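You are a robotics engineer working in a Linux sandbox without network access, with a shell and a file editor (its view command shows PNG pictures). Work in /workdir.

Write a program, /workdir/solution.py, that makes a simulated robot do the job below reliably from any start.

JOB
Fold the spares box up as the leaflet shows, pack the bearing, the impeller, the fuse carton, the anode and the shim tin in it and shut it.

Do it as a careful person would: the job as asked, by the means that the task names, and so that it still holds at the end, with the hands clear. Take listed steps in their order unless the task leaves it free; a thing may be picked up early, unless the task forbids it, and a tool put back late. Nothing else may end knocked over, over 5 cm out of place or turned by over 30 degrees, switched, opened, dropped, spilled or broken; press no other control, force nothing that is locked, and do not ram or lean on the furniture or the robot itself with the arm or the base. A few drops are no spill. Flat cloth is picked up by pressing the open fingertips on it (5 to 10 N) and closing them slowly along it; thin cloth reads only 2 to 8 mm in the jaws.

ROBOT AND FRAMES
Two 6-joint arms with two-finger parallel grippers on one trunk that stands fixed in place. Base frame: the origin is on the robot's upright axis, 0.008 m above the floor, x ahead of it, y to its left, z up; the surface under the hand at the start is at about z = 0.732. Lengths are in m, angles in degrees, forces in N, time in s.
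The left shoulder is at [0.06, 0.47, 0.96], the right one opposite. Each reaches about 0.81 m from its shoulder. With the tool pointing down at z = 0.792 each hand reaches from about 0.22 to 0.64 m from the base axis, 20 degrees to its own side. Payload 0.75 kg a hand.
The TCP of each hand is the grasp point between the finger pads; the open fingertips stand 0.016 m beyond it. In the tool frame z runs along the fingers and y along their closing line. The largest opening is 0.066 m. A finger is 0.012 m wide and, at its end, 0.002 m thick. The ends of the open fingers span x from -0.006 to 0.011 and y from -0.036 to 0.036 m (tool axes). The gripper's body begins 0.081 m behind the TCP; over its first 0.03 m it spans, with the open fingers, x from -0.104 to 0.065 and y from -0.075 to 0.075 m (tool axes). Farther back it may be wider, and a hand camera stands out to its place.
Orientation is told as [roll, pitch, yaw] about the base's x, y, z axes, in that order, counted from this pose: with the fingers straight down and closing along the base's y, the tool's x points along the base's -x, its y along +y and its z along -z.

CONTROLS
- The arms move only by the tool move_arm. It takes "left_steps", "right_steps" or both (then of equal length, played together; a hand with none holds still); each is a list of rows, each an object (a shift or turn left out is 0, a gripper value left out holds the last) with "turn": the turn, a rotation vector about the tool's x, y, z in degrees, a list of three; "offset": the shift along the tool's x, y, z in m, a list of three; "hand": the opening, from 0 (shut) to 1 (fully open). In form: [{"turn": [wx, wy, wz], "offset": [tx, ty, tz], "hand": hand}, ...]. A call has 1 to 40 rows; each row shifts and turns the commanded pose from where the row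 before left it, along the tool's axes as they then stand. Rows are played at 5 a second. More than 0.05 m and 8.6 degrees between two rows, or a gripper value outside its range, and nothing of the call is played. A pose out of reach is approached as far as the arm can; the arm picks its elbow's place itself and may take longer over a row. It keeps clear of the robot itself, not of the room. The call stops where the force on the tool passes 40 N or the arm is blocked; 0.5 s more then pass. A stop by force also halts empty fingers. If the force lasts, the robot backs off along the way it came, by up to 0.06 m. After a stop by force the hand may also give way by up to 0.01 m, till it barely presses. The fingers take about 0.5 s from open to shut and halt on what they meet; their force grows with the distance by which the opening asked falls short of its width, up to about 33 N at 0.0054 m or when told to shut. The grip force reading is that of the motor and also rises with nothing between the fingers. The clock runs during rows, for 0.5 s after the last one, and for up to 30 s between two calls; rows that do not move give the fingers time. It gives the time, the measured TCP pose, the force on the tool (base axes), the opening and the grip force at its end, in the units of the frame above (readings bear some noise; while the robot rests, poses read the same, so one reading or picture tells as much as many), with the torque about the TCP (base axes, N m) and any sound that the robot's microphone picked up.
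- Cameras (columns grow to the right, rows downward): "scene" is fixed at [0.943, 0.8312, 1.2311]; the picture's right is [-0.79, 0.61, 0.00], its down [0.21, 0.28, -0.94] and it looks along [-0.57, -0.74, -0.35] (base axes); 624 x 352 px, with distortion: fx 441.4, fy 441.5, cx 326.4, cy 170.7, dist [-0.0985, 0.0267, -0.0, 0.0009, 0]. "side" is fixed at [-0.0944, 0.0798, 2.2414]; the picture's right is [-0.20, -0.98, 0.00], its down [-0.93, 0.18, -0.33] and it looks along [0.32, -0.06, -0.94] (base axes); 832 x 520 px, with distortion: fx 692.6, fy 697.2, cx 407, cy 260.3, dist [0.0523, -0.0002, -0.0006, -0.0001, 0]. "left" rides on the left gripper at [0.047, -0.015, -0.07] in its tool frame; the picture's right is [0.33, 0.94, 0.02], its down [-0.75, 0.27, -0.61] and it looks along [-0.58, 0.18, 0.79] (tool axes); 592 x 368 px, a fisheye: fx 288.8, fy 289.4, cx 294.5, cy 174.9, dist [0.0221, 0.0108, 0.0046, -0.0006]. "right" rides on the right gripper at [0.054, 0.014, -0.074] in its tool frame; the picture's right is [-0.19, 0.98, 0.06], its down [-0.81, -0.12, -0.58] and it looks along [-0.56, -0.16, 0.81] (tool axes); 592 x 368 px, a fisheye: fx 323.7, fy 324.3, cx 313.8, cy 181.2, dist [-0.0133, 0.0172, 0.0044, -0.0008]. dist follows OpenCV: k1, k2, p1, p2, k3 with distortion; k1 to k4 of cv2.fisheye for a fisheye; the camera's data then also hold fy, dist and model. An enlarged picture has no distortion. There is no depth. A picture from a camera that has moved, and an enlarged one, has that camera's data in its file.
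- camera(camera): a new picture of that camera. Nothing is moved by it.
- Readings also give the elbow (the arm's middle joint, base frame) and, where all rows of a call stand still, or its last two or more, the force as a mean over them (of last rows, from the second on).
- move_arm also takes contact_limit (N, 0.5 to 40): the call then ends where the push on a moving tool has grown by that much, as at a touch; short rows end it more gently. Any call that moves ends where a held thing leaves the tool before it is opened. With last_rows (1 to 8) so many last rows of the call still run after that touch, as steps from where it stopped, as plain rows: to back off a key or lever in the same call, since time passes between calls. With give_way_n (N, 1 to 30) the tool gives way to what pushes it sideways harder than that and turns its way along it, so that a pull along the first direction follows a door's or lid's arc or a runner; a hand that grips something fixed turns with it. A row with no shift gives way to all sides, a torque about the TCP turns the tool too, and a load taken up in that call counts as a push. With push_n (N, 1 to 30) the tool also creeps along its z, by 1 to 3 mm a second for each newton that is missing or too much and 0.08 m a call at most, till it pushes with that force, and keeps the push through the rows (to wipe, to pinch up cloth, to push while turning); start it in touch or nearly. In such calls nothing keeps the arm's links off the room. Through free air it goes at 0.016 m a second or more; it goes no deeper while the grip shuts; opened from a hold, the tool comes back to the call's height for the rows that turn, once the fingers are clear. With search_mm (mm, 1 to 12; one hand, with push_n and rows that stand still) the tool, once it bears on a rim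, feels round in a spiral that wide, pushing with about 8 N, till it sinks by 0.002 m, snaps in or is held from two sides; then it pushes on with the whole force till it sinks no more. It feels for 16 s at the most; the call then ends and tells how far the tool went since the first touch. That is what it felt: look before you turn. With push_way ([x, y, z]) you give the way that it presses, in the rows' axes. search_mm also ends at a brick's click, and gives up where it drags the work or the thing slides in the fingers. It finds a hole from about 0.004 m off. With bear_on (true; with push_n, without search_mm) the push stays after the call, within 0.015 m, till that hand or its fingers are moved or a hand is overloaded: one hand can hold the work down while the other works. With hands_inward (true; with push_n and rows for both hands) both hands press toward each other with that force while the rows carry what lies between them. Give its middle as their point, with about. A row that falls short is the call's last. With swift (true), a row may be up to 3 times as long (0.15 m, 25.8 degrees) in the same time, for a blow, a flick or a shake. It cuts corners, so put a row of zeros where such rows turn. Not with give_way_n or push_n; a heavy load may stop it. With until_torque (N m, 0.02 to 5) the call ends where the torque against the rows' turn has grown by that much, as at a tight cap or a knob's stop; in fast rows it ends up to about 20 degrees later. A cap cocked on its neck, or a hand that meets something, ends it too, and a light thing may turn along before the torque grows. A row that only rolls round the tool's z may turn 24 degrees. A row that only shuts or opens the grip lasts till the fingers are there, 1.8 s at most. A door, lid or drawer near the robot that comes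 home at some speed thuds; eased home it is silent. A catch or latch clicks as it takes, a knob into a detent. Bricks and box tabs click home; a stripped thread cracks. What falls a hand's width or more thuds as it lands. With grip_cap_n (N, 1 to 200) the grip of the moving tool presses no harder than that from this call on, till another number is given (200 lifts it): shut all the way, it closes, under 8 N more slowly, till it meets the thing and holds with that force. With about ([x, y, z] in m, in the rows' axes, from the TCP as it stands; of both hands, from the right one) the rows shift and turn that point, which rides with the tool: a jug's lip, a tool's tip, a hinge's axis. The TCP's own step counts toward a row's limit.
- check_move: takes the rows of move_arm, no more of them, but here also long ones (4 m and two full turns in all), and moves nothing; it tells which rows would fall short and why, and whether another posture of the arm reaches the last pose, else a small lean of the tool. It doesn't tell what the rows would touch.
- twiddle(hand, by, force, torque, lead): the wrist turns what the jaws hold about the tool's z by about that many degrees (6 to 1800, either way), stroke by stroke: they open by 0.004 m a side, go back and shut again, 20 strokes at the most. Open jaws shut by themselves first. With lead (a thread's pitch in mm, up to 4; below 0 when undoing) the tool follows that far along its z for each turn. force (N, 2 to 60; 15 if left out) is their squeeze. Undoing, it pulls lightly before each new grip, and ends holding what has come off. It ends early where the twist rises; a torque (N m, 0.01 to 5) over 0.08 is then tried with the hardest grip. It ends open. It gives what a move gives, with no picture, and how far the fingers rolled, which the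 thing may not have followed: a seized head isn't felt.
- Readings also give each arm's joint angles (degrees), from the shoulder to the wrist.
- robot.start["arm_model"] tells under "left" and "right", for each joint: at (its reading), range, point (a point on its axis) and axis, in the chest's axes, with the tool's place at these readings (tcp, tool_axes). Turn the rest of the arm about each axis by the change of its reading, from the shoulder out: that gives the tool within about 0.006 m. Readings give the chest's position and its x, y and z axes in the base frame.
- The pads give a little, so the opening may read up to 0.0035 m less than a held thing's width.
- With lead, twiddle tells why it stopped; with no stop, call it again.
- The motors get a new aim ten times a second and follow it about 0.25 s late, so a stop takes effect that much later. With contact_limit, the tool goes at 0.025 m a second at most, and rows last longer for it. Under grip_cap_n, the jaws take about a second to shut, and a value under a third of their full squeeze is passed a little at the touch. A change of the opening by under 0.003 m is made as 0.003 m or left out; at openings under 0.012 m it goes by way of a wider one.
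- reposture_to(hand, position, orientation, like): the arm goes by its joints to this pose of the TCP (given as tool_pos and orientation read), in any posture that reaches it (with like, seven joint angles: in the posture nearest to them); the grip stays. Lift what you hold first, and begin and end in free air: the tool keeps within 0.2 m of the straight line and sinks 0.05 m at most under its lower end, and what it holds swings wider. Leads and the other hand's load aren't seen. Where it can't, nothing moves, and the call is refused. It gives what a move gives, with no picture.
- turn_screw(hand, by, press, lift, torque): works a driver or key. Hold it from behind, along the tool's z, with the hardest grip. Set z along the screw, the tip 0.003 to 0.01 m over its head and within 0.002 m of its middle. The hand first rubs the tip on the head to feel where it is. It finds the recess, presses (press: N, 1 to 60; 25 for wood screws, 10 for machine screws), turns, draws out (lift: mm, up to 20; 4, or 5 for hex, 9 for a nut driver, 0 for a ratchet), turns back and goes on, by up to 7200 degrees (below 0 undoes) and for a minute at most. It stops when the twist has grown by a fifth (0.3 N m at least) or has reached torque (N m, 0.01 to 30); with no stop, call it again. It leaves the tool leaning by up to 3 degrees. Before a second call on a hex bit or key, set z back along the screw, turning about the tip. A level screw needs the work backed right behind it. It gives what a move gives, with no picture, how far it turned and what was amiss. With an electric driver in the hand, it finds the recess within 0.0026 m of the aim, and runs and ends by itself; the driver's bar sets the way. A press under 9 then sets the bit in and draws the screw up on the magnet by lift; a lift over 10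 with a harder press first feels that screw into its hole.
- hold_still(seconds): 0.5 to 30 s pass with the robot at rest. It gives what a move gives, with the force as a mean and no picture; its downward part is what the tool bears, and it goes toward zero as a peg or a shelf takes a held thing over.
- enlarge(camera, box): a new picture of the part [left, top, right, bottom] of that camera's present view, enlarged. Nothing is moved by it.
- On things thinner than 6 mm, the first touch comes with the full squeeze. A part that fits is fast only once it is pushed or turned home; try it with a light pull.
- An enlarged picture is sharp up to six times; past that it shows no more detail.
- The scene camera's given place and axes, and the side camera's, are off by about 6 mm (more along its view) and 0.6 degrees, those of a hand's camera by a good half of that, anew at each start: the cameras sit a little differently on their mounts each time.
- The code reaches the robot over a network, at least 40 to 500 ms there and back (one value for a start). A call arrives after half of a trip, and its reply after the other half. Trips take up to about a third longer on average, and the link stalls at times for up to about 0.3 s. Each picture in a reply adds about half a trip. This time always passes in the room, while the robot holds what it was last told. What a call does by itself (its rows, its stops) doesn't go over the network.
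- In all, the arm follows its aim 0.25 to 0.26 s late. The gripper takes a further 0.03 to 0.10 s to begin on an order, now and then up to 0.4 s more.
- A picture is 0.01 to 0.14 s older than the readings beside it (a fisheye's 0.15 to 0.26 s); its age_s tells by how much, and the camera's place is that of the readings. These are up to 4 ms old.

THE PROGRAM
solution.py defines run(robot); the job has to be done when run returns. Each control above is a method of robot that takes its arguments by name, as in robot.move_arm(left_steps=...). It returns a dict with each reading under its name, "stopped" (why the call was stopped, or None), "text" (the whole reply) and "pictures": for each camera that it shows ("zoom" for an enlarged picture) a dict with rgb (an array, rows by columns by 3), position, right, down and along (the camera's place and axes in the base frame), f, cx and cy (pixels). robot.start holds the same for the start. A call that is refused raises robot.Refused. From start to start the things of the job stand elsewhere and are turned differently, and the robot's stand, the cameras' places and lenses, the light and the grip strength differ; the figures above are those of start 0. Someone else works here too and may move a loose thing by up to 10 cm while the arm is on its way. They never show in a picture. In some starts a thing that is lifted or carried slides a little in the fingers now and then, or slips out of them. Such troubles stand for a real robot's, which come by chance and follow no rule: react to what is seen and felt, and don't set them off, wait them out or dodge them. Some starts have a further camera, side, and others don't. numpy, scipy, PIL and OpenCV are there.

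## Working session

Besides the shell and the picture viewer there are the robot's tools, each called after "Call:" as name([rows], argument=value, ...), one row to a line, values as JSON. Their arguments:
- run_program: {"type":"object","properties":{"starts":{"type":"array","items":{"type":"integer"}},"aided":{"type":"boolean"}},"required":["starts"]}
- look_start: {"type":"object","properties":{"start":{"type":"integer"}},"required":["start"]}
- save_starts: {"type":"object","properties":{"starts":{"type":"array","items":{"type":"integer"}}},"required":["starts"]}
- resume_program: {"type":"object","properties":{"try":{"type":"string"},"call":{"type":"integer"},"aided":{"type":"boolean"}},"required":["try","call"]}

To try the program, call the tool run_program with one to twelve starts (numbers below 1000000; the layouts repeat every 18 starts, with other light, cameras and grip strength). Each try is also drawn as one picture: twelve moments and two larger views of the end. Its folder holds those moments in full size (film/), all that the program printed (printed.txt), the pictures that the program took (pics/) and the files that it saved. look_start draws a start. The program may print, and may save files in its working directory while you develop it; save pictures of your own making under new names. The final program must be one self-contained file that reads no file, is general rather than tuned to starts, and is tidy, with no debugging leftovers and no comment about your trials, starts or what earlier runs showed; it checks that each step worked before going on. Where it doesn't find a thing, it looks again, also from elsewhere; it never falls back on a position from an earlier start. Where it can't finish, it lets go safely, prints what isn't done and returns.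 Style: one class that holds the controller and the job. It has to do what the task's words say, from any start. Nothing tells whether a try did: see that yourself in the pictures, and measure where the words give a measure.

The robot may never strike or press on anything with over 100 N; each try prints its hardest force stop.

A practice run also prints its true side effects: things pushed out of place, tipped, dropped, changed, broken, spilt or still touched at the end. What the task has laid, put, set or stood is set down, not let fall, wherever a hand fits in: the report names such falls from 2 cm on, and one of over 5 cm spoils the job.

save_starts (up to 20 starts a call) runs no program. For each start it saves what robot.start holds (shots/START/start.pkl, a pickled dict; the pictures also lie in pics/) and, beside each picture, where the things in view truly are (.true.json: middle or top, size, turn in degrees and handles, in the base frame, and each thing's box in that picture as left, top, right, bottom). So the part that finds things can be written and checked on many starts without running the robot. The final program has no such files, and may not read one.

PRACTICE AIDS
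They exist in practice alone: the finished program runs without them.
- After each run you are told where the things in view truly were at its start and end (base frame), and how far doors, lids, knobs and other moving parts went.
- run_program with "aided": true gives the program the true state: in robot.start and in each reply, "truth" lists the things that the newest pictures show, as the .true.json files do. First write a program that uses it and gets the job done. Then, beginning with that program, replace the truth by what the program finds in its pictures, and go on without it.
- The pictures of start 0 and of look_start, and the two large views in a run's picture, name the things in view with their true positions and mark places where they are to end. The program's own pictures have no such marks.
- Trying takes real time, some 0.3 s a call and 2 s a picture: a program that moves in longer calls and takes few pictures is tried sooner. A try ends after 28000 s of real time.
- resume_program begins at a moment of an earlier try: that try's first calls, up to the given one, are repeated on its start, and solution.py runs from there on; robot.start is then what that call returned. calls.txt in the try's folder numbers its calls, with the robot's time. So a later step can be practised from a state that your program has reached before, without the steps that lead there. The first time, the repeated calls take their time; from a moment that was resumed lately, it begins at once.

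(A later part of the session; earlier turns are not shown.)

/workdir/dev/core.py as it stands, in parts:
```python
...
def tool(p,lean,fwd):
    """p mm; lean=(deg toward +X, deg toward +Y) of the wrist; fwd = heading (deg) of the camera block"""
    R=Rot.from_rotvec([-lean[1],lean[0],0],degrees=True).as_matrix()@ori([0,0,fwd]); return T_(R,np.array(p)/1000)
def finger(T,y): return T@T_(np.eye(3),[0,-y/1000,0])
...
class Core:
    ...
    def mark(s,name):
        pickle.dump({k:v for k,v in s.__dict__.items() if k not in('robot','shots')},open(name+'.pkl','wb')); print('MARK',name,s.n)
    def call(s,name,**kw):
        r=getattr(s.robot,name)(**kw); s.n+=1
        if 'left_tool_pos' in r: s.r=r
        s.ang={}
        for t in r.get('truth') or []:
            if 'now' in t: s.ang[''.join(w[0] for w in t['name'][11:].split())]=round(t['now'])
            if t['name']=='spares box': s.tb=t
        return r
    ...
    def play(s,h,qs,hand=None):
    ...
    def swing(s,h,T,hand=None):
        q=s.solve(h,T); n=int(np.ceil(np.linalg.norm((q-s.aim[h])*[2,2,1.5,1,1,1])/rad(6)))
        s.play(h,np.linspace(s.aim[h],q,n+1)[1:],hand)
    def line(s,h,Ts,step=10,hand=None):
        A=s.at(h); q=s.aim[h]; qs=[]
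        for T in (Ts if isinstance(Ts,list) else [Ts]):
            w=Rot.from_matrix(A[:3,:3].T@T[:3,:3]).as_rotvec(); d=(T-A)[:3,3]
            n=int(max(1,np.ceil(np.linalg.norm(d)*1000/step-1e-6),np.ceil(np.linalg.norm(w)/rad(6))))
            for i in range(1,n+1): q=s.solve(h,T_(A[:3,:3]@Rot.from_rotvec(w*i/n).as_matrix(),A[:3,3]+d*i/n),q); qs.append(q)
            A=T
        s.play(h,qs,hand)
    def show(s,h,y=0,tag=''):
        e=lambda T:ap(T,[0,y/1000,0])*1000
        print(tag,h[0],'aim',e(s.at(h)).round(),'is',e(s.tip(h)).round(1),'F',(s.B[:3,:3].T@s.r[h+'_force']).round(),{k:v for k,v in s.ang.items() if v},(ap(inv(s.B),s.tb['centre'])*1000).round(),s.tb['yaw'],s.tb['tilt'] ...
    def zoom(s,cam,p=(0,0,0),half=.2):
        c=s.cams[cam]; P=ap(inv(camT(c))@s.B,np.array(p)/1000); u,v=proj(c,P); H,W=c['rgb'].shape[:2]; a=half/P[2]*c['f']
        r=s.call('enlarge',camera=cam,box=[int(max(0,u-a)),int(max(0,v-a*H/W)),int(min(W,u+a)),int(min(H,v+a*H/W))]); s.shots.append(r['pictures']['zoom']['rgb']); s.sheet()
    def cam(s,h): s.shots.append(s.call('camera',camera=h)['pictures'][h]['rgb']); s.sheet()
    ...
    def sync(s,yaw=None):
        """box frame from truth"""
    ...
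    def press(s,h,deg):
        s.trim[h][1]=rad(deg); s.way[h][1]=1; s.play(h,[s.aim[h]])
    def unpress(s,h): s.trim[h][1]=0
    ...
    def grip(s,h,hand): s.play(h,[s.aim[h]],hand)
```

```bash
cd /workdir && ls . dev runs && cat dev/geo.py dev/vis.py
```

```text
.:
dev
pics
runs
shots
solution.py
start0

dev:
__pycache__
blank.png
cal1.pkl
cal1.py
cal2.py
core.py
geo.py
grip.py
hinge.py
id1.py
l1.png
l2.png
lib0.py
m_scene0.png
m_scene1.png
m_side0.png
m_side1.png
map.py
mont.py
rect.py
tipchk.py
vis.py

runs:
002_start9
003_start9
004_start9
005_start9
006_start9
007_start9
008_start9
009_start9
010_start9
011_start9
import numpy as np, cv2
from scipy.spatial.transform import Rotation as Rot
HANDS=('left','right')
SHOULDER={'left':np.array([.06,.47,.96]),'right':np.array([.06,-.47,.96])}
SIGN={'left':np.array([-1,1,1,-1,1,-1.]),'right':np.ones(6)}
QLO=np.radians([-175,-104,14,-175,-105,-175]); QHI=np.radians([175,70,178,175,126,175])
R0=np.diag([-1.,1,-1])
def ori(rpy): return Rot.from_euler('xyz',rpy,degrees=True).as_matrix()@R0
def rpy(R): return Rot.from_matrix(R@R0).as_euler('xyz',degrees=True)
def Rz(a): c,s=np.cos(a),np.sin(a); return np.array([[c,-s,0],[s,c,0],[0,0,1]])
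def Ry(a): c,s=np.cos(a),np.sin(a); return np.array([[c,0,s],[0,1,0],[-s,0,c]])
def T_(R,p): T=np.eye(4); T[:3,:3]=R; T[:3,3]=p; return T
def chain(h,q):
    A=Rz(q[0]); B=A@Ry(q[1]); C=B@Ry(q[2]); D=C@Rz(q[3]); E=D@Ry(q[4]); F=E@Rz(q[5])
    s=SHOULDER[h]; e=s+B@[.05955,0,.3]; w=e+.3*C[:,2]; p=w+.19974*F[:,2]
    return np.array([s,s,e,w,w,w]),np.array([A[:,2],A[:,1],A[:,1],C[:,2],D[:,1],F[:,2]]),T_(F,p)
def fk(h,q): return chain(h,q)[2]
def jac(h,q):
    P,A,T=chain(h,q); return np.vstack([np.cross(A,T[:3,3]-P).T,A.T])
def ik(h,T,near=None):
    w=T[:3,3]-.19974*T[:3,2]-SHOULDER[h]; L1=np.hypot(.05955,.3); off=np.arctan2(.05955,.3)
    d=np.linalg.norm(w); c=(d*d-L1*L1-.09)/(2*L1*.3)
    if abs(c)>1: return None
    b=np.arccos(c); q1=np.arctan2(w[1],w[0])
    q2=np.arctan2(np.hypot(w[0],w[1]),w[2])-np.arctan2(.3*np.sin(b),L1+.3*c)-off; q3=b+off
    M=(Rz(q1)@Ry(q2+q3)).T@T[:3,:3]
    sols=[np.array([q1,q2,q3,np.arctan2(s*M[1,2],s*M[0,2]),s*np.arccos(np.clip(M[2,2],-1,1)),np.arctan2(s*M[2,1],-s*M[2,0])]) for s in (1,-1)]
    return sols[0] if near is None else min(sols,key=lambda q:np.abs(q-near).sum())
def meas(r,h): return T_(ori(r[h+'_orientation']),r[h+'_tool_pos'])
def measq(r,h): return np.radians(np.delete(r[h+'_joint angles'],2))*SIGN[h]
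from geo import *
from scipy.optimize import least_squares
from scipy.ndimage import map_coordinates
def sym(half): return half+[(-x,y) for x,y in half[::-1]]
PANELS={'base':(None,None,sym([(96.6,-81.8),(96.6,81.7)])),
 'front':('base',((0,-81.8),(-1,0)),sym([(98.1,-131.7),(98.1,-81.8)])),
 'top':('front',((0,-130.6),(-1,0)),sym([(94.2,-137.4),(94.2,-130.6)])),
 'inner':('top',((0,-137.4),(-1,0)),sym([(35.5,-185.2),(37.2,-188),(69,-188),(71,-185.2),(91.2,-185.2),(94,-137.4)])),
 'back':('base',((0,81.7),(1,0)),sym([(96.7,81.7),(96.7,131.7)])),
 'lid':('back',((0,130.9),(1,0)),sym([(93,130.9),(93,284.8)])),
 'flap':('lid',((0,283.8),(1,0)),sym([(87.5,283.8),(75.7,325.3)]))}
for n,s in(('R',1),('L',-1)):
    m=lambda p:[(s*x,y) for x,y in p][::s]
    PANELS['side'+n]=('base',((s*96.6,0),(0,-s)),m([(96.6,-79),(145.8,-79),(145.8,79),(96.6,79)]))
    PANELS['fear'+n]=('side'+n,((s*121.7,-78.2),(-1,0)),m([(100,-138.6),(133.8,-138.6),(143.8,-119),(143.8,-78.2),(100,-78.2)]))
    PANELS['bear'+n]=('side'+n,((s*121.7,78.3),(1,0)),m([(100,78.3),(143.8,78.3),(143.8,115.3),(133.8,135.1),(100,135.1)]))
    PANELS['wing'+n]=('lid',((s*92,207.5),(0,-s)),m([(92,137.5),(100.5,139),(108.5,144.4),(117,154),(125,166.5),(133,182.5),(133,262),(92,278)]))
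SLOTS=[[(s*35,-73),(s*35,-77.6),(s*71.8,-77.6),(s*71.8,-73)] for s in(1,-1)]
def camT(c):
    U,_,V=np.linalg.svd(np.column_stack([c['right'],c['down'],c['along']])); return T_(U@V,c['position'])
def inv(T): return T_(T[:3,:3].T,-T[:3,:3].T@T[:3,3])
def ap(T,P): return np.asarray(P)@T[:3,:3].T+T[:3,3]
def se3(v): return T_(Rot.from_rotvec(v[3:6]).as_matrix(),v[:3])
def log3(T): return np.r_[T[:3,3],Rot.from_matrix(T[:3,:3]).as_rotvec()]
def proj(c,P):
    x,y,z=np.moveaxis(P,-1,0); k=c.get('dist')
    if c.get('model')=='fisheye':
        r=np.hypot(x,y)+1e-12; t=np.minimum(np.arctan2(r,z),1.7); s=t*(1+k[0]*t**2+k[1]*t**4+k[2]*t**6+k[3]*t**8)/r; x,y=x*s,y*s
    else:
        z=np.maximum(z,1e-3); x,y=x/z,y/z
        if k is not None:
            r=np.minimum(x*x+y*y,3); s=1+k[0]*r+k[1]*r*r+k[4]*r**3
            x,y=x*s+2*k[2]*x*y+k[3]*(r+2*x*x),y*s+k[2]*(r+2*y*y)+2*k[3]*x*y
    return np.stack([c['cx']+c['f']*x,c['cy']+c.get('fy',c['f'])*y],-1)
def rays(c,uv):
    K=np.array([[c['f'],0,c['cx']],[0,c.get('fy',c['f']),c['cy']],[0,0,1]]); uv=np.asarray(uv,float).reshape(-1,1,2)
    n=cv2.fisheye.undistortPoints(uv,K,np.array(c['dist'],float)) if c.get('model')=='fisheye' else cv2.undistortPoints(uv,K,np.array(c.get('dist',[0]*5),float))
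    d=np.c_[n[:,0],np.ones(len(n))]; return d/np.linalg.norm(d,axis=1)[:,None]
def sdf():
    m=np.zeros((3200,2400),'u1'); f=lambda p:np.round((np.array(p)+[300,330])*4*16).astype('i4')
    for n,(_,_,p) in PANELS.items(): cv2.fillPoly(m,[f(p)],1,shift=4)
    for p in SLOTS: cv2.fillPoly(m,[f(p)],0,shift=4)
    return (cv2.distanceTransform(1-m,2,0)-cv2.distanceTransform(m,2,0)+m)/4000
SDF=sdf()
def look(P): return map_coordinates(SDF,[(P[:,1]+.33)*4000,(P[:,0]+.3)*4000],order=1,mode='nearest')
def outline(c):
    im=cv2.GaussianBlur(c['rgb'].astype('f4'),(0,0),.8)+4
    w=np.log(im[...,0]/im[...,1]); card=(w>.07)&(im[...,0]>55)&(im[...,2]<.8*im[...,0]); green=(w<-.08)&(im[...,1]>35)
    card=cv2.morphologyEx(card.astype('u1'),cv2.MORPH_OPEN,np.ones((3,3)))
    e=(card-cv2.erode(card,cv2.getStructuringElement(cv2.MORPH_CROSS,(3,3))))&cv2.dilate(green.astype('u1'),np.ones((9,9)))
    v,u=np.nonzero(e); red=im[...,0]
    g=np.c_[cv2.Sobel(red,5,1,0,ksize=5)[v,u],cv2.Sobel(red,5,0,1,ksize=5)[v,u]]; g/=np.linalg.norm(g,axis=1)[:,None]+1e-9
    ts=np.arange(-3,3.01,.25); p=np.c_[u,v][:,None]+ts[:,None]*g[:,None]
    pr=map_coordinates(red,[p[...,1],p[...,0]],order=3,mode='nearest'); k=np.gradient(pr,axis=1).argmax(1)
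    return p[np.arange(len(p)),k]
```

```bash
cd /workdir && cat dev/core.py && cat solution.py && cat dev/cal1.py dev/cal2.py
```

```text
from vis import *
import pickle,os,glob
from PIL import Image
np.set_printoptions(suppress=True,linewidth=200,precision=3)
TIP=T_(np.eye(3),[.004,0,.016]); rad=np.radians
def unit(v): v=np.array(v,float); return v/np.linalg.norm(v)
def tool(p,lean,fwd):
    """p mm; lean=(deg toward +X, deg toward +Y) of the wrist; fwd = heading (deg) of the camera block"""
    R=Rot.from_rotvec([-lean[1],lean[0],0],degrees=True).as_matrix()@ori([0,0,fwd]); return T_(R,np.array(p)/1000)
def finger(T,y): return T@T_(np.eye(3),[0,-y/1000,0])
def lag(h,q,way):
    P,A,T=chain(h,q); rr=lambda p,o:(p-o)@Rz(q[0])[:,0]
    g=ap(T,[-.02,0,-.097]); f=P[2]+.625*(P[3]-P[2])
    t2=9.81*(.545*rr(P[2],P[1])+.73*rr(f,P[1])+.705*rr(g,P[1])); t3=9.81*(.73*rr(f,P[2])+.705*rr(g,P[2]))
    tw=A[3:]@np.cross(g-P[3],[0,0,-6.9])
    mid=np.r_[0,.35+.152*t2,.09*t3,tw*[1.3,.4,0]]; half=np.array([.16,.64+.074*t2,.33+.06*t3,.22,.3,.22])
    return rad(mid-half*way)
class Core:
    def __init__(s,robot,resume=None):
        s.robot=robot; s.r=robot.start; s.n=0; s.ang={}; s.shots=[]
        if resume:
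            s.__dict__.update(pickle.load(open(resume,'rb'))); s.shots=[]; return
        s.zero={h:np.zeros(6) for h in HANDS}; s.way={h:np.zeros(6) for h in HANDS}; s.sent={}; s.aim={}; s.trim={h:np.zeros(6) for h in HANDS}
        for h in HANDS:
            T=T_(ori([0,0,0]),[.33,.4 if h=='left' else -.4,1.02])
            s.call('reposture_to',hand=h,position=T[:3,3].tolist(),orientation=[0,0,0]); s.sent[h]=ik(h,T); s.aim[h]=ik(h,T)
    def mark(s,name):
        pickle.dump({k:v for k,v in s.__dict__.items() if k not in('robot','shots')},open(name+'.pkl','wb')); print('MARK',name,s.n)
    def call(s,name,**kw):
        r=getattr(s.robot,name)(**kw); s.n+=1
        if 'left_tool_pos' in r: s.r=r
        s.ang={}
        for t in r.get('truth') or []:
            if 'now' in t: s.ang[''.join(w[0] for w in t['name'][11:].split())]=round(t['now'])
            if t['name']=='spares box': s.tb=t
        return r
    def q(s,h): return ik(h,meas(s.r,h),measq(s.r,h))+s.zero[h]
    def tip(s,h): return inv(s.B)@fk(h,s.q(h))@TIP
    def at(s,h): return inv(s.B)@fk(h,s.aim[h])@TIP
    def solve(s,h,T,near=None):
        q=ik(h,s.B@T@inv(TIP),near)
        if q is None or (q<QLO+.1).any() or (q>QHI-.1).any(): raise Exception(f'reach {h} {T} {q if q is None else np.degrees(q)}')
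        return q
    def play(s,h,qs,hand=None):
        rows=[]
        def add(q):
            c=q-s.zero[h]-lag(h,q,s.way[h])+s.trim[h]; D=inv(fk(h,s.sent[h]))@fk(h,c); s.sent[h]=c
            rows.append({'offset':D[:3,3].tolist(),'turn':Rot.from_matrix(D[:3,:3]).as_rotvec(degrees=True).tolist()})
            if hand is not None: rows[-1]['hand']=hand
        for q in qs:
            d=q-s.aim[h]; way=np.where(np.abs(d)>2e-4,np.sign(d),s.way[h]); flip=(way!=s.way[h])&(np.abs(d)>.003); s.way[h]=way
            if flip[1]: add(s.aim[h])
            add(q); s.aim[h]=q
        for k in range(0,len(rows),40):
            r=s.call('move_arm',**{h+'_steps':rows[k:k+40]})
            if r['stopped'] or 'short' in r['text']: print('STOP',r['stopped'],[l for l in r['text'].split('\n') if 'short' in l])
            if r['stopped']: s.sent[h]=s.q(h)-s.zero[h]; s.aim[h]=s.q(h); return
            for l in r['text'].split('\n'):
                if 'sound' in l or 'heard' in l: print(l)
    def swing(s,h,T,hand=None):
        q=s.solve(h,T); n=int(np.ceil(np.linalg.norm((q-s.aim[h])*[2,2,1.5,1,1,1])/rad(6)))
        s.play(h,np.linspace(s.aim[h],q,n+1)[1:],hand)
    def line(s,h,Ts,step=10,hand=None):
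        A=s.at(h); q=s.aim[h]; qs=[]
        for T in (Ts if isinstance(Ts,list) else [Ts]):
            w=Rot.from_matrix(A[:3,:3].T@T[:3,:3]).as_rotvec(); d=(T-A)[:3,3]
            n=int(max(1,np.ceil(np.linalg.norm(d)*1000/step-1e-6),np.ceil(np.linalg.norm(w)/rad(6))))
            for i in range(1,n+1): q=s.solve(h,T_(A[:3,:3]@Rot.from_rotvec(w*i/n).as_matrix(),A[:3,3]+d*i/n),q); qs.append(q)
            A=T
        s.play(h,qs,hand)
    def show(s,h,y=0,tag=''):
        e=lambda T:ap(T,[0,y/1000,0])*1000
        print(tag,h[0],'aim',e(s.at(h)).round(),'is',e(s.tip(h)).round(1),'F',(s.B[:3,:3].T@s.r[h+'_force']).round(),{k:v for k,v in s.ang.items() if v},(ap(inv(s.B),s.tb['centre'])*1000).round(),s.tb['yaw'],s.tb['tilt'])
    def zoom(s,cam,p=(0,0,0),half=.2):
        c=s.cams[cam]; P=ap(inv(camT(c))@s.B,np.array(p)/1000); u,v=proj(c,P); H,W=c['rgb'].shape[:2]; a=half/P[2]*c['f']
        r=s.call('enlarge',camera=cam,box=[int(max(0,u-a)),int(max(0,v-a*H/W)),int(min(W,u+a)),int(min(H,v+a*H/W))]); s.shots.append(r['pictures']['zoom']['rgb']); s.sheet()
    def cam(s,h): s.shots.append(s.call('camera',camera=h)['pictures'][h]['rgb']); s.sheet()
    def sheet(s):
        ims=[cv2.resize(i,(600,372)) for i in s.shots]; ims+=[ims[0]*0]*(-len(ims)%3)
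        Image.fromarray(np.vstack([np.hstack(ims[k:k+3]) for k in range(0,len(ims),3)])).save('sheet.png')
    def sync(s,yaw=None):
        """box frame from truth"""
        r=s.call('hold_still',seconds=.5); P=[];W=[]
        for t in r['truth']:
            n={'bw':'back','fw':'front','ls':'sideL','rs':'sideR'}.get(''.join(w[0] for w in t['name'][11:].split()))
            if n and 'pivot' in t: P.append(PANELS[n][1][0]); W.append(t['pivot'][:2])
        P=np.array(P+[(0,0)])/1000; W=np.array(W+[s.tb['centre'][:2]])
        x=least_squares(lambda x:np.r_[(P@Rz(x[2])[:2,:2].T+x[:2]-W).ravel(),(x[2]-rad(s.tb['yaw']))*.06],[0,0,0]).x
        s.B=T_(Rz(x[2]),[x[0],x[1],s.B[2,3]])
    def press(s,h,deg):
        s.trim[h][1]=rad(deg); s.way[h][1]=1; s.play(h,[s.aim[h]])
    def unpress(s,h): s.trim[h][1]=0
    def rest(s,h,hand=None):
        s.trim[h][:]=0; s.aim[h]=s.q(h); s.way[h][:]=0; s.play(h,[s.aim[h]],hand)
    def grip(s,h,hand): s.play(h,[s.aim[h]],hand)
import sys; sys.path.insert(0,'/workdir/dev')
from core import *
def run(robot):
    s=Core(robot,'/workdir/runs/008_start9/a.pkl'); h='right'
    def L(): print('   L',(s.tip('left')[:3,3]*1000).round(1),np.degrees(s.q('left')-s.zero['left']-s.sent['left']).round(2),(s.B[:3,:3].T@s.r['left_force']).round())
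    s.unpress('left'); s.line('left',tool([10,40,25],[0,38],-90)); s.line('left',[tool([25,-25,25],[0,38],-90),tool([25,-25,7],[0,38],-90)],hand=0); L()
    print(np.degrees(s.aim['left']))
    for d in(1,2,3,4): s.press('left',d); L()
    s.sync(); s.mark('a2')
    P=lambda x,z,y=33,l=-7:finger(tool([x,-28,z],[l,-15],90),y)
    for op in (.6,.3):
        s.line(h,[P(-149,12),P(-149,3)],hand=1); s.press(h,.6); s.show(h,33); s.rest(h)
        s.grip(h,op); y=33*op; s.show(h,y,s.r['right_opening']); s.cam(h); L()
        A=s.at(h)
        arc=lambda a:T_(np.eye(3),[.049*(1-np.cos(rad(a))),0,.049*np.sin(rad(a))])@A
        for a in (3,8,15,30): s.line(h,arc(a)); s.show(h,y)
        if s.ang['ls']>15: break
        s.line('right',P(-153,20),hand=1); s.sync()
    else: return
    s.cam('right'); s.mark('b')
import pickle,sys
from vis import *
from PIL import Image
log=pickle.load(open('../runs/005_start9/log.pkl','rb'))
B=T_(Rz(np.radians(20.6)),[.381,-.103,.7443])
out=[];ims=[]
for l in log:
    if l[0] not in HANDS: continue
    h,r,c,qc=l; uv=outline(c); D=rays(c,uv); C0=inv(B)@camT(c)
    def res(x,pw):
        C=C0@se3(x); d=D@C[:3,:3].T; t=C[2,3]/np.maximum(-d[:,2],.05); return np.r_[look(C[:3,3]+t[:,None]*d)/t*c['f'],x*pw/[.02,.02,.02,.06,.06,.06]]
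    x=np.zeros(6)
    for sc,pw in((15,30),(5,10),(1.5,1),(.5,.1)): s=least_squares(res,x,loss='cauchy',f_scale=sc,args=(pw,),x_scale=[.01]*3+[.05]*3); x=s.x
    sd=np.sqrt(np.diag(np.linalg.inv(s.jac.T@s.jac)))*1.5
    Ct=B@C0@se3(x); T=meas(r,h); Tt=Ct@inv(camT(c))@T
    inl=np.mean(np.abs(s.fun)<1)
    print(h[0],np.degrees(measq(r,h)).round(0),len(uv),round(inl,2),((Tt-T)[:3,3]*1000).round(1),Rot.from_matrix(Tt[:3,:3]@T[:3,:3].T).as_rotvec(degrees=True).round(1),(sd[:3].max()*1000).round(1))
    out.append((h,ik(h,T,measq(r,h)),qc,Ct,inv(T)@camT(c),inl,s.jac.T@s.jac,np.r_[r[h+'_force'],r[h+'_wrist_torque']]))
pickle.dump(out,open('cal1.pkl','wb'))
import pickle,sys
from vis import *
np.set_printoptions(suppress=True,linewidth=170)
out=pickle.load(open('cal1.pkl','rb'))
def grav(h,q):
    P,A,T=chain(h,q); s,e,w=P[0],P[2],P[3]
    ms=[(1,.79,s+.69*(e-s)),(2,.32,e+.35*(w-e)),(3,.41,e+.84*(w-e)),(4,.115,w+.047*T[:3,2]),(5,.42,ap(T,[-.034,0,-.105])),(5,.17,ap(T,[0,0,-.045]))]
    return np.array([sum(A[j]@np.cross(c-P[j],[0,0,-9.81*m]) for k,m,c in ms if k>=j) for j in range(6)])
if __name__=='__main__':
  for h in HANDS:
    D=[o for o in out if o[0]==h and o[5]>.75]
    G=[grav(h,o[1]) for o in D]; W=[np.linalg.cholesky(np.linalg.inv(np.linalg.inv(o[6])*4+np.diag([.0003]*3+[.001]*3)**2)).T for o in D]
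    qm=np.mean([o[1] for o in D],0)
    feats={'off':lambda o,g:np.ones(6),'comp':lambda o,g:g,'gain':lambda o,g:o[1]-qm,'gsign':lambda o,g:np.tanh(g/.02),'fric':lambda o,g:np.tanh((o[2]-o[1])/.002)}
    for use in (['off'],['off','comp'],['off','gain'],['off','gsign'],['off','comp','gsign'],['off','comp','gain'],['off','comp','gsign','gain'],['off','comp','gsign','fric']):
        def res(x,raw=False):
            r=[]
            for o,g,w in zip(D,G,W):
                dq=sum(x[12+6*k:18+6*k]*feats[u](o,g) for k,u in enumerate(use))
                e=log3(inv(o[3])@se3(x[6:12])@fk(h,o[1]+dq)@o[4]@se3(x[:6])); r.append(e if raw else w@e)
            return np.array(r) if raw else np.r_[np.concatenate(r),x[:6]/([.004]*3+[.008]*3),x[6:12]/([.0005]*3+[1e-4,1e-4,.002]),x[12:]/.1]
        s=least_squares(res,np.zeros(12+6*len(use)),loss='soft_l1')
        print(h,len(D),use,'cost',round(s.cost),'med',(np.median(np.abs(res(s.x,True)),0)*1000).round(1),'cam',(s.x[:6]*1000).round(1))
        print('     ',*[np.degrees(s.x[12+6*k:18+6*k]).round(2) for k in range(len(use))])
  for h in HANDS:
    D=[o for o in out if o[0]==h]
    tau=np.array([jac(h,o[1]).T@o[7] for o in D]); dq=np.degrees([o[1]-o[2] for o in D]); G=np.array([grav(h,o[1]) for o in D])
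    for j in range(6):
        A=np.c_[tau[:,j],G[:,j],np.ones(len(D))]; k=np.linalg.lstsq(A,dq[:,j],rcond=None)[0]
        print(h,j,'deg/Nm, deg/gNm, c',k.round(2),'rms',(A@k-dq[:,j]).std().round(2),'tau',np.percentile(tau[:,j],[5,95]).round(2),'dq',np.percentile(dq[:,j],[5,95]).round(2))
```

View /workdir/start0/pics/000_scene.png

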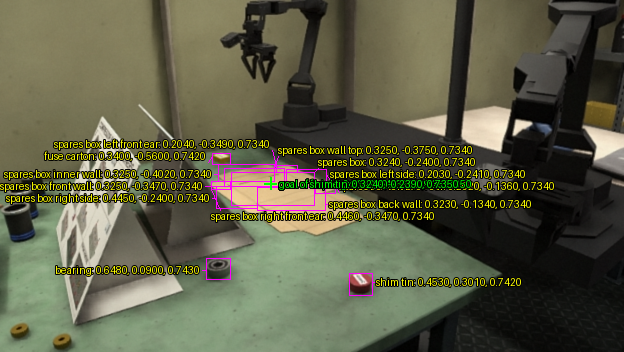

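View /workdir/start0/pics/000_side.png

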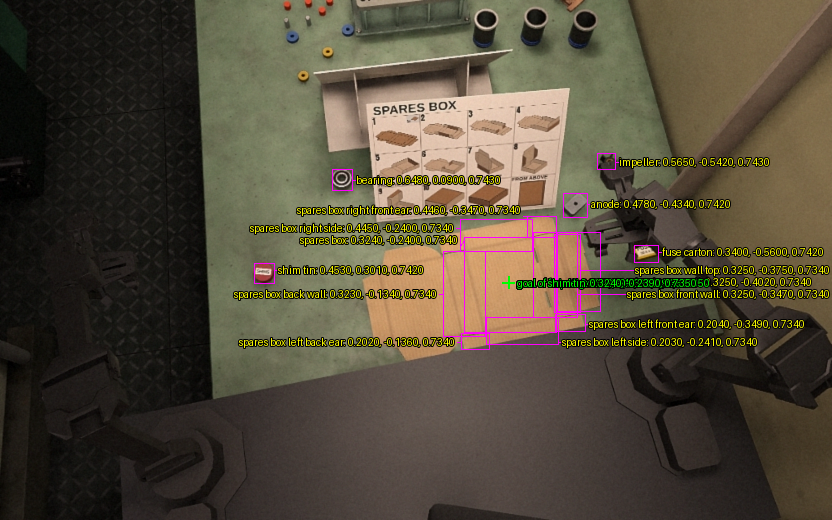

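View /workdir/runs/011_start9/sheet.png

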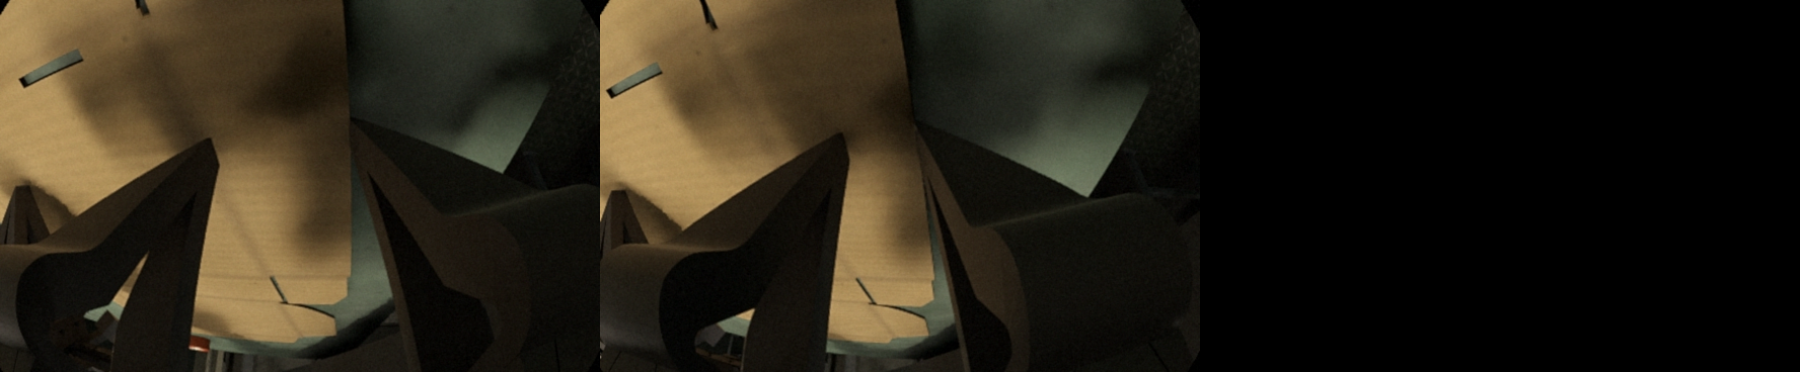

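```bash
cd /workdir && cat runs/011_start9/printed.txt; ls runs/011_start9 shots/9 shots/9/pics; python3 -c "
import json
d=json.load(open('shots/9/pics/000_side.true.json')) if __import__('os').path.exists('shots/9/pics/000_side.true.json') else None
print(json.dumps(d)[:6000])"
```

```text
   L [ 23.4 -27.2   9. ] [0.02 0.51 0.45 0.12 0.55 0.02] [-1.  6.  4.]
[-56.559  60.988  55.255 -17.487  27.581  25.962]
   L [ 22.8 -26.4   4.3] [ 0.03 -0.07  0.52 -0.34  0.23  0.58] [-5. 22.  7.]
   L [ 23.6 -27.6   4.4] [-0.02 -1.01  0.55 -0.03 -0.37 -0.05] [-2. 12. 11.]
   L [ 23.9 -28.4   4.5] [-0.02 -1.89  0.39 -0.07 -0.54 -0.11] [-3. 15. 17.]
   L [ 24.1 -28.5   4.4] [ 0.03 -2.87  0.42 -0.4  -0.62  0.06] [-3. 12. 24.]
MARK a2 16
 r aim [-149.  -28.    3.] is [-149.4  -28.1    1.1] F [-11.  -8.  14.] {} [-0. -1.  2.] 21.0 0
0.0406 r aim [-136.  -28.    3.] is [-139.   -27.8    2.7] F [1. 1. 1.] {} [ 4. -0.  2.] 21.0 0
   L [ 25.6 -28.1   4.5] [ 0.24 -2.64 -0.08 -0.32 -0.35  0.13] [-3. 17. 21.]
 r aim [-136.  -28.    5.] is [-139.3  -28.7    4.3] F [-1.  2. -9.] {'ls': 1} [ 4. -0.  2.] 21.0 0
 r aim [-136.  -28.   10.] is [-135.5  -28.1   10.1] F [-3.  0. -9.] {'ls': 1} [ 4. -0.  2.] 21.0 0
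 r aim [-135.  -28.   15.] is [-134.   -28.4   16.1] F [-3. -1. -9.] {'ls': 1} [ 4. -0.  2.] 21.0 0
 r aim [-130.  -28.   27.] is [-129.3  -27.9   27.7] F [-2. -0. -9.] {'ls': 1} [ 4. -0.  2.] 21.0 0
 r aim [-149.  -28.    3.] is [-150.1  -28.3    1.3] F [-12.  -5.  11.] {'ls': 1} [0. 0. 2.] 21.0 0
0.0207 r aim [-127.  -29.    4.] is [-133.2  -26.8    3. ] F [-6.  1.  0.] {'ls': 2} [10.  1.  2.] 20.0 0
   L [ 27.1 -27.    4.6] [ 0.67 -2.57 -0.25 -0.08 -0.31  0.17] [-1. 11. 20.]
 r aim [-127.  -29.    7.] is [-133.8  -27.3    3.6] F [ -2.   3. -10.] {'ls': 3} [10.  1.  2.] 20.0 0
 r aim [-127.  -29.   11.] is [-133.5  -27.7    6.3] F [ -8.   1. -11.] {'ls': 6} [10.  1.  2.] 20.0 0
 r aim [-125.  -29.   17.] is [-126.2  -28.    17.1] F [-2. -1. -8.] {} [10.  1.  2.] 20.0 0
 r aim [-121.  -29.   29.] is [-121.1  -28.9   28.9] F [-3. -1. -9.] {} [10.  1.  2.] 20.0 0
runs/011_start9:
a2.pkl
calls.txt
film
film.png
pics
printed.txt
sheet.png
solution.py

shots/9:
pics
start.pkl

shots/9/pics:
000_left.json
000_left.png
000_left.true.json
000_right.json
000_right.png
000_right.true.json
000_scene.json
000_scene.png
000_scene.true.json
000_side.json
000_side.png
000_side.true.json
{"time_s": 0.0, "things": [{"name": "spares box", "centre": [0.381, -0.103, 0.743], "size": [0.193, 0.163, 0.003], "yaw": 21.0, "tilt": 0, "foot_top_z": [0.741, 0.744], "box": [370, 214, 483, 342]}, {"name": "bearing", "centre": [0.384, -0.399, 0.752], "size": [0.047, 0.047, 0.021], "yaw": 77.0, "tilt": 0, "foot_top_z": [0.741, 0.762], "box": [595, 310, 630, 343]}, {"name": "spares box inside", "top": [0.38, -0.101, 0.744], "size": [0.166, 0.126], "yaw": 21.0}, {"name": "impeller", "centre": [0.495, -0.364, 0.752], "size": [0.052, 0.045, 0.021], "yaw": 123.0, "tilt": 0, "foot_top_z": [0.741, 0.762], "box":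 [588, 241, 617, 270]}, {"name": "fuse carton", "centre": [0.675, -0.428, 0.751], "size": [0.056, 0.038, 0.02], "yaw": -122.0, "tilt": 0, "foot_top_z": [0.741, 0.761], "box": [664, 140, 691, 179]}, {"name": "anode", "centre": [0.54, 0.221, 0.751], "size": [0.052, 0.03, 0.019], "yaw": 127.0, "tilt": 0, "foot_top_z": [0.741, 0.76], "box": [266, 118, 274, 124]}, {"name": "shim tin", "centre": [0.339, 0.292, 0.752], "size": [0.044, 0.044, 0.02], "yaw": -120.0, "tilt": 0, "foot_top_z": [0.742, 0.762], "box": [163, 216, 194, 246]}, {"name": "spares box lid", "centre": [0.308, 0.091, 0.743], "moves": "turns", "axis": [0.94, 0.35, 0.0], "pivot": [0.335, 0.019, 0.743], "now": 0.0, "shut_open": [90.0, 0.0], "box": [244, 226, 345, 349]}, {"name": "spares box back wall", "centre": [0.343, -0.003, 0.743], "moves": "turns", "axis": [0.94, 0.35, 0.0], "pivot": [0.352, -0.026, 0.743], "now": -0.0, "shut_open": [90.0, 0.0], "box": [339, 221, 377, 343]}, {"name": "spares box inner wall", "centre": [0.438, -0.254, 0.743], "handles": [[0.443, -0.269, 0.743]], "moves": "turns", "axis": [-0.94, -0.35, 0.0], "pivot": [0.429, -0.231, 0.743], "now": -0.0, "shut_open": [90.0, 0.0], "box": [506, 213, 550, 329]}, {"name": "spares box right lid wing", "centre": [0.411, 0.133, 0.743], "handles": [[0.42, 0.149, 0.743]], "moves": "turns", "axis": [0.35, -0.94, 0.0], "pivot": [0.394, 0.124, 0.743], "now": 0.0, "shut_open": [90.0, 0.0], "box": [248, 211, 336, 232]}, {"name": "spares box wall top", "centre": [0.428, -0.228, 0.743], "moves": "turns", "axis": [-0.94, -0.35, 0.0], "pivot": [0.427, -0.225, 0.743], "now": -0.0, "shut_open": [90.0, 0.0], "box": [502, 213, 519, 329]}, {"name": "spares box left front ear", "centre": [0.305, -0.246, 0.743], "handles": [[0.323, -0.264, 0.743]], "moves": "turns", "axis":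 [-0.94, -0.35, 0.0], "pivot": [0.294, -0.219, 0.743], "now": -0.0, "shut_open": [90.0, 0.0], "box": [481, 333, 523, 365]}, {"name": "spares box right back ear", "centre": [0.457, 0.039, 0.743], "handles": [[0.446, 0.057, 0.743]], "moves": "turns", "axis": [0.94, 0.35, 0.0], "pivot": [0.467, 0.013, 0.743], "now": 0.0, "shut_open": [90.0, 0.0], "box": [337, 194, 372, 222]}, {"name": "spares box front wall", "centre": [0.418, -0.202, 0.743], "moves": "turns", "axis": [-0.94, -0.35, 0.0], "pivot": [0.41, -0.179, 0.743], "now": -0.0, "shut_open": [90.0, 0.0], "box": [471, 211, 516, 334]}, {"name": "spares box lid flap", "centre": [0.274, 0.182, 0.743], "handles": [[0.27, 0.194, 0.743]], "moves": "turns", "axis": [0.94, 0.35, 0.0], "pivot": [0.281, 0.163, 0.743], "now": 0.0, "shut_open": [90.0, 0.0], "box": [218, 236, 245, 345]}]}
```

```bash
cd /workdir && python3 - <<'E'
import re
s=open('dev/core.py').read()
s=s.replace("def play(s,h,qs,hand=None):","def play(s,h,qs,hand=None,**kw):").replace("**{h+'_steps':rows[k:k+40]})","**{h+'_steps':rows[k:k+40]},**kw)")
s=s.replace("def grip(s,h,hand): s.play(h,[s.aim[h]],hand)","def grip(s,h,hand,**kw): s.play(h,[s.aim[h]],hand,**kw)")
s+='''    def nine(s):
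        s.zero={'left':rad([.27,.1,-.3,-2.8,-.95,1.17]),'right':rad([-2.3,.4,-.7,4.03,2.8,-1.6])}; s.B=T_(Rz(rad(20.6)),[.381,-.103,.7413+.0013]); s.cams=s.robot.start['pictures']
'''
open('dev/core.py','w').write(s)
import pickle
d=pickle.load(open('runs/008_start9/a.pkl','rb'))
import numpy as np
print({h:np.degrees(v) for h,v in d['zero'].items()},d['B'])
E
cat > solution.py <<'E'
import sys; sys.path.insert(0,'/workdir/dev')
from core import *
def run(robot):
    s=Core(robot); s.nine(); h='right'
    P=lambda x,z,l,w:finger(tool([x,-10,z],[l,0],90),-w/2)
    s.swing(h,P(-85,40,-2,66),hand=1); s.mark('a')
    for cap,pr in((6,1.),(9,1.8),(4,1.)):
        s.line(h,[P(-85,12,-2,66),P(-85,4,-2,66)],hand=1); s.press(h,pr); s.show(h,33); s.show(h,-33)
        s.grip(h,0,grip_cap_n=cap); w=s.r['right_opening']*1000; s.show(h,w/2,(w,s.r['right_grip_force'])); s.cam(h)
        for a in (5,15,30,45):
            s.line(h,P(-118+w/2,3,a,s.r['right_opening']*1000)); s.show(h,-s.r['right_opening']*500,s.r['right_opening'])
            if a>=15 and s.ang.get('ls',99)<5: break
        else: break
        s.unpress(h); s.line(h,P(-85,30,-2,66),hand=1); s.sync()
    else: return
    s.cam(h); s.zoom('scene'); s.mark('b')
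    s.unpress(h); s.line(h,P(-85,30,45,66),hand=1); s.show(h); s.line(h,P(-85,60,0,66)); s.cam(h); s.show(h)
    s.call('hold_still',seconds=10); s.show(h)
E
```

```text
{'left': array([ 0.27,  0.1 , -0.3 , -2.8 , -0.95,  1.17]), 'right': array([-2.3 ,  0.4 , -0.7 ,  4.03,  2.8 , -1.6 ])} [[ 0.93740186 -0.34824954  0.          0.38179304]
 [ 0.34824954  0.93740186  0.         -0.10438125]
 [ 0.          0.          1.          0.7413    ]
 [ 0.          0.          0.          1.        ]]
```

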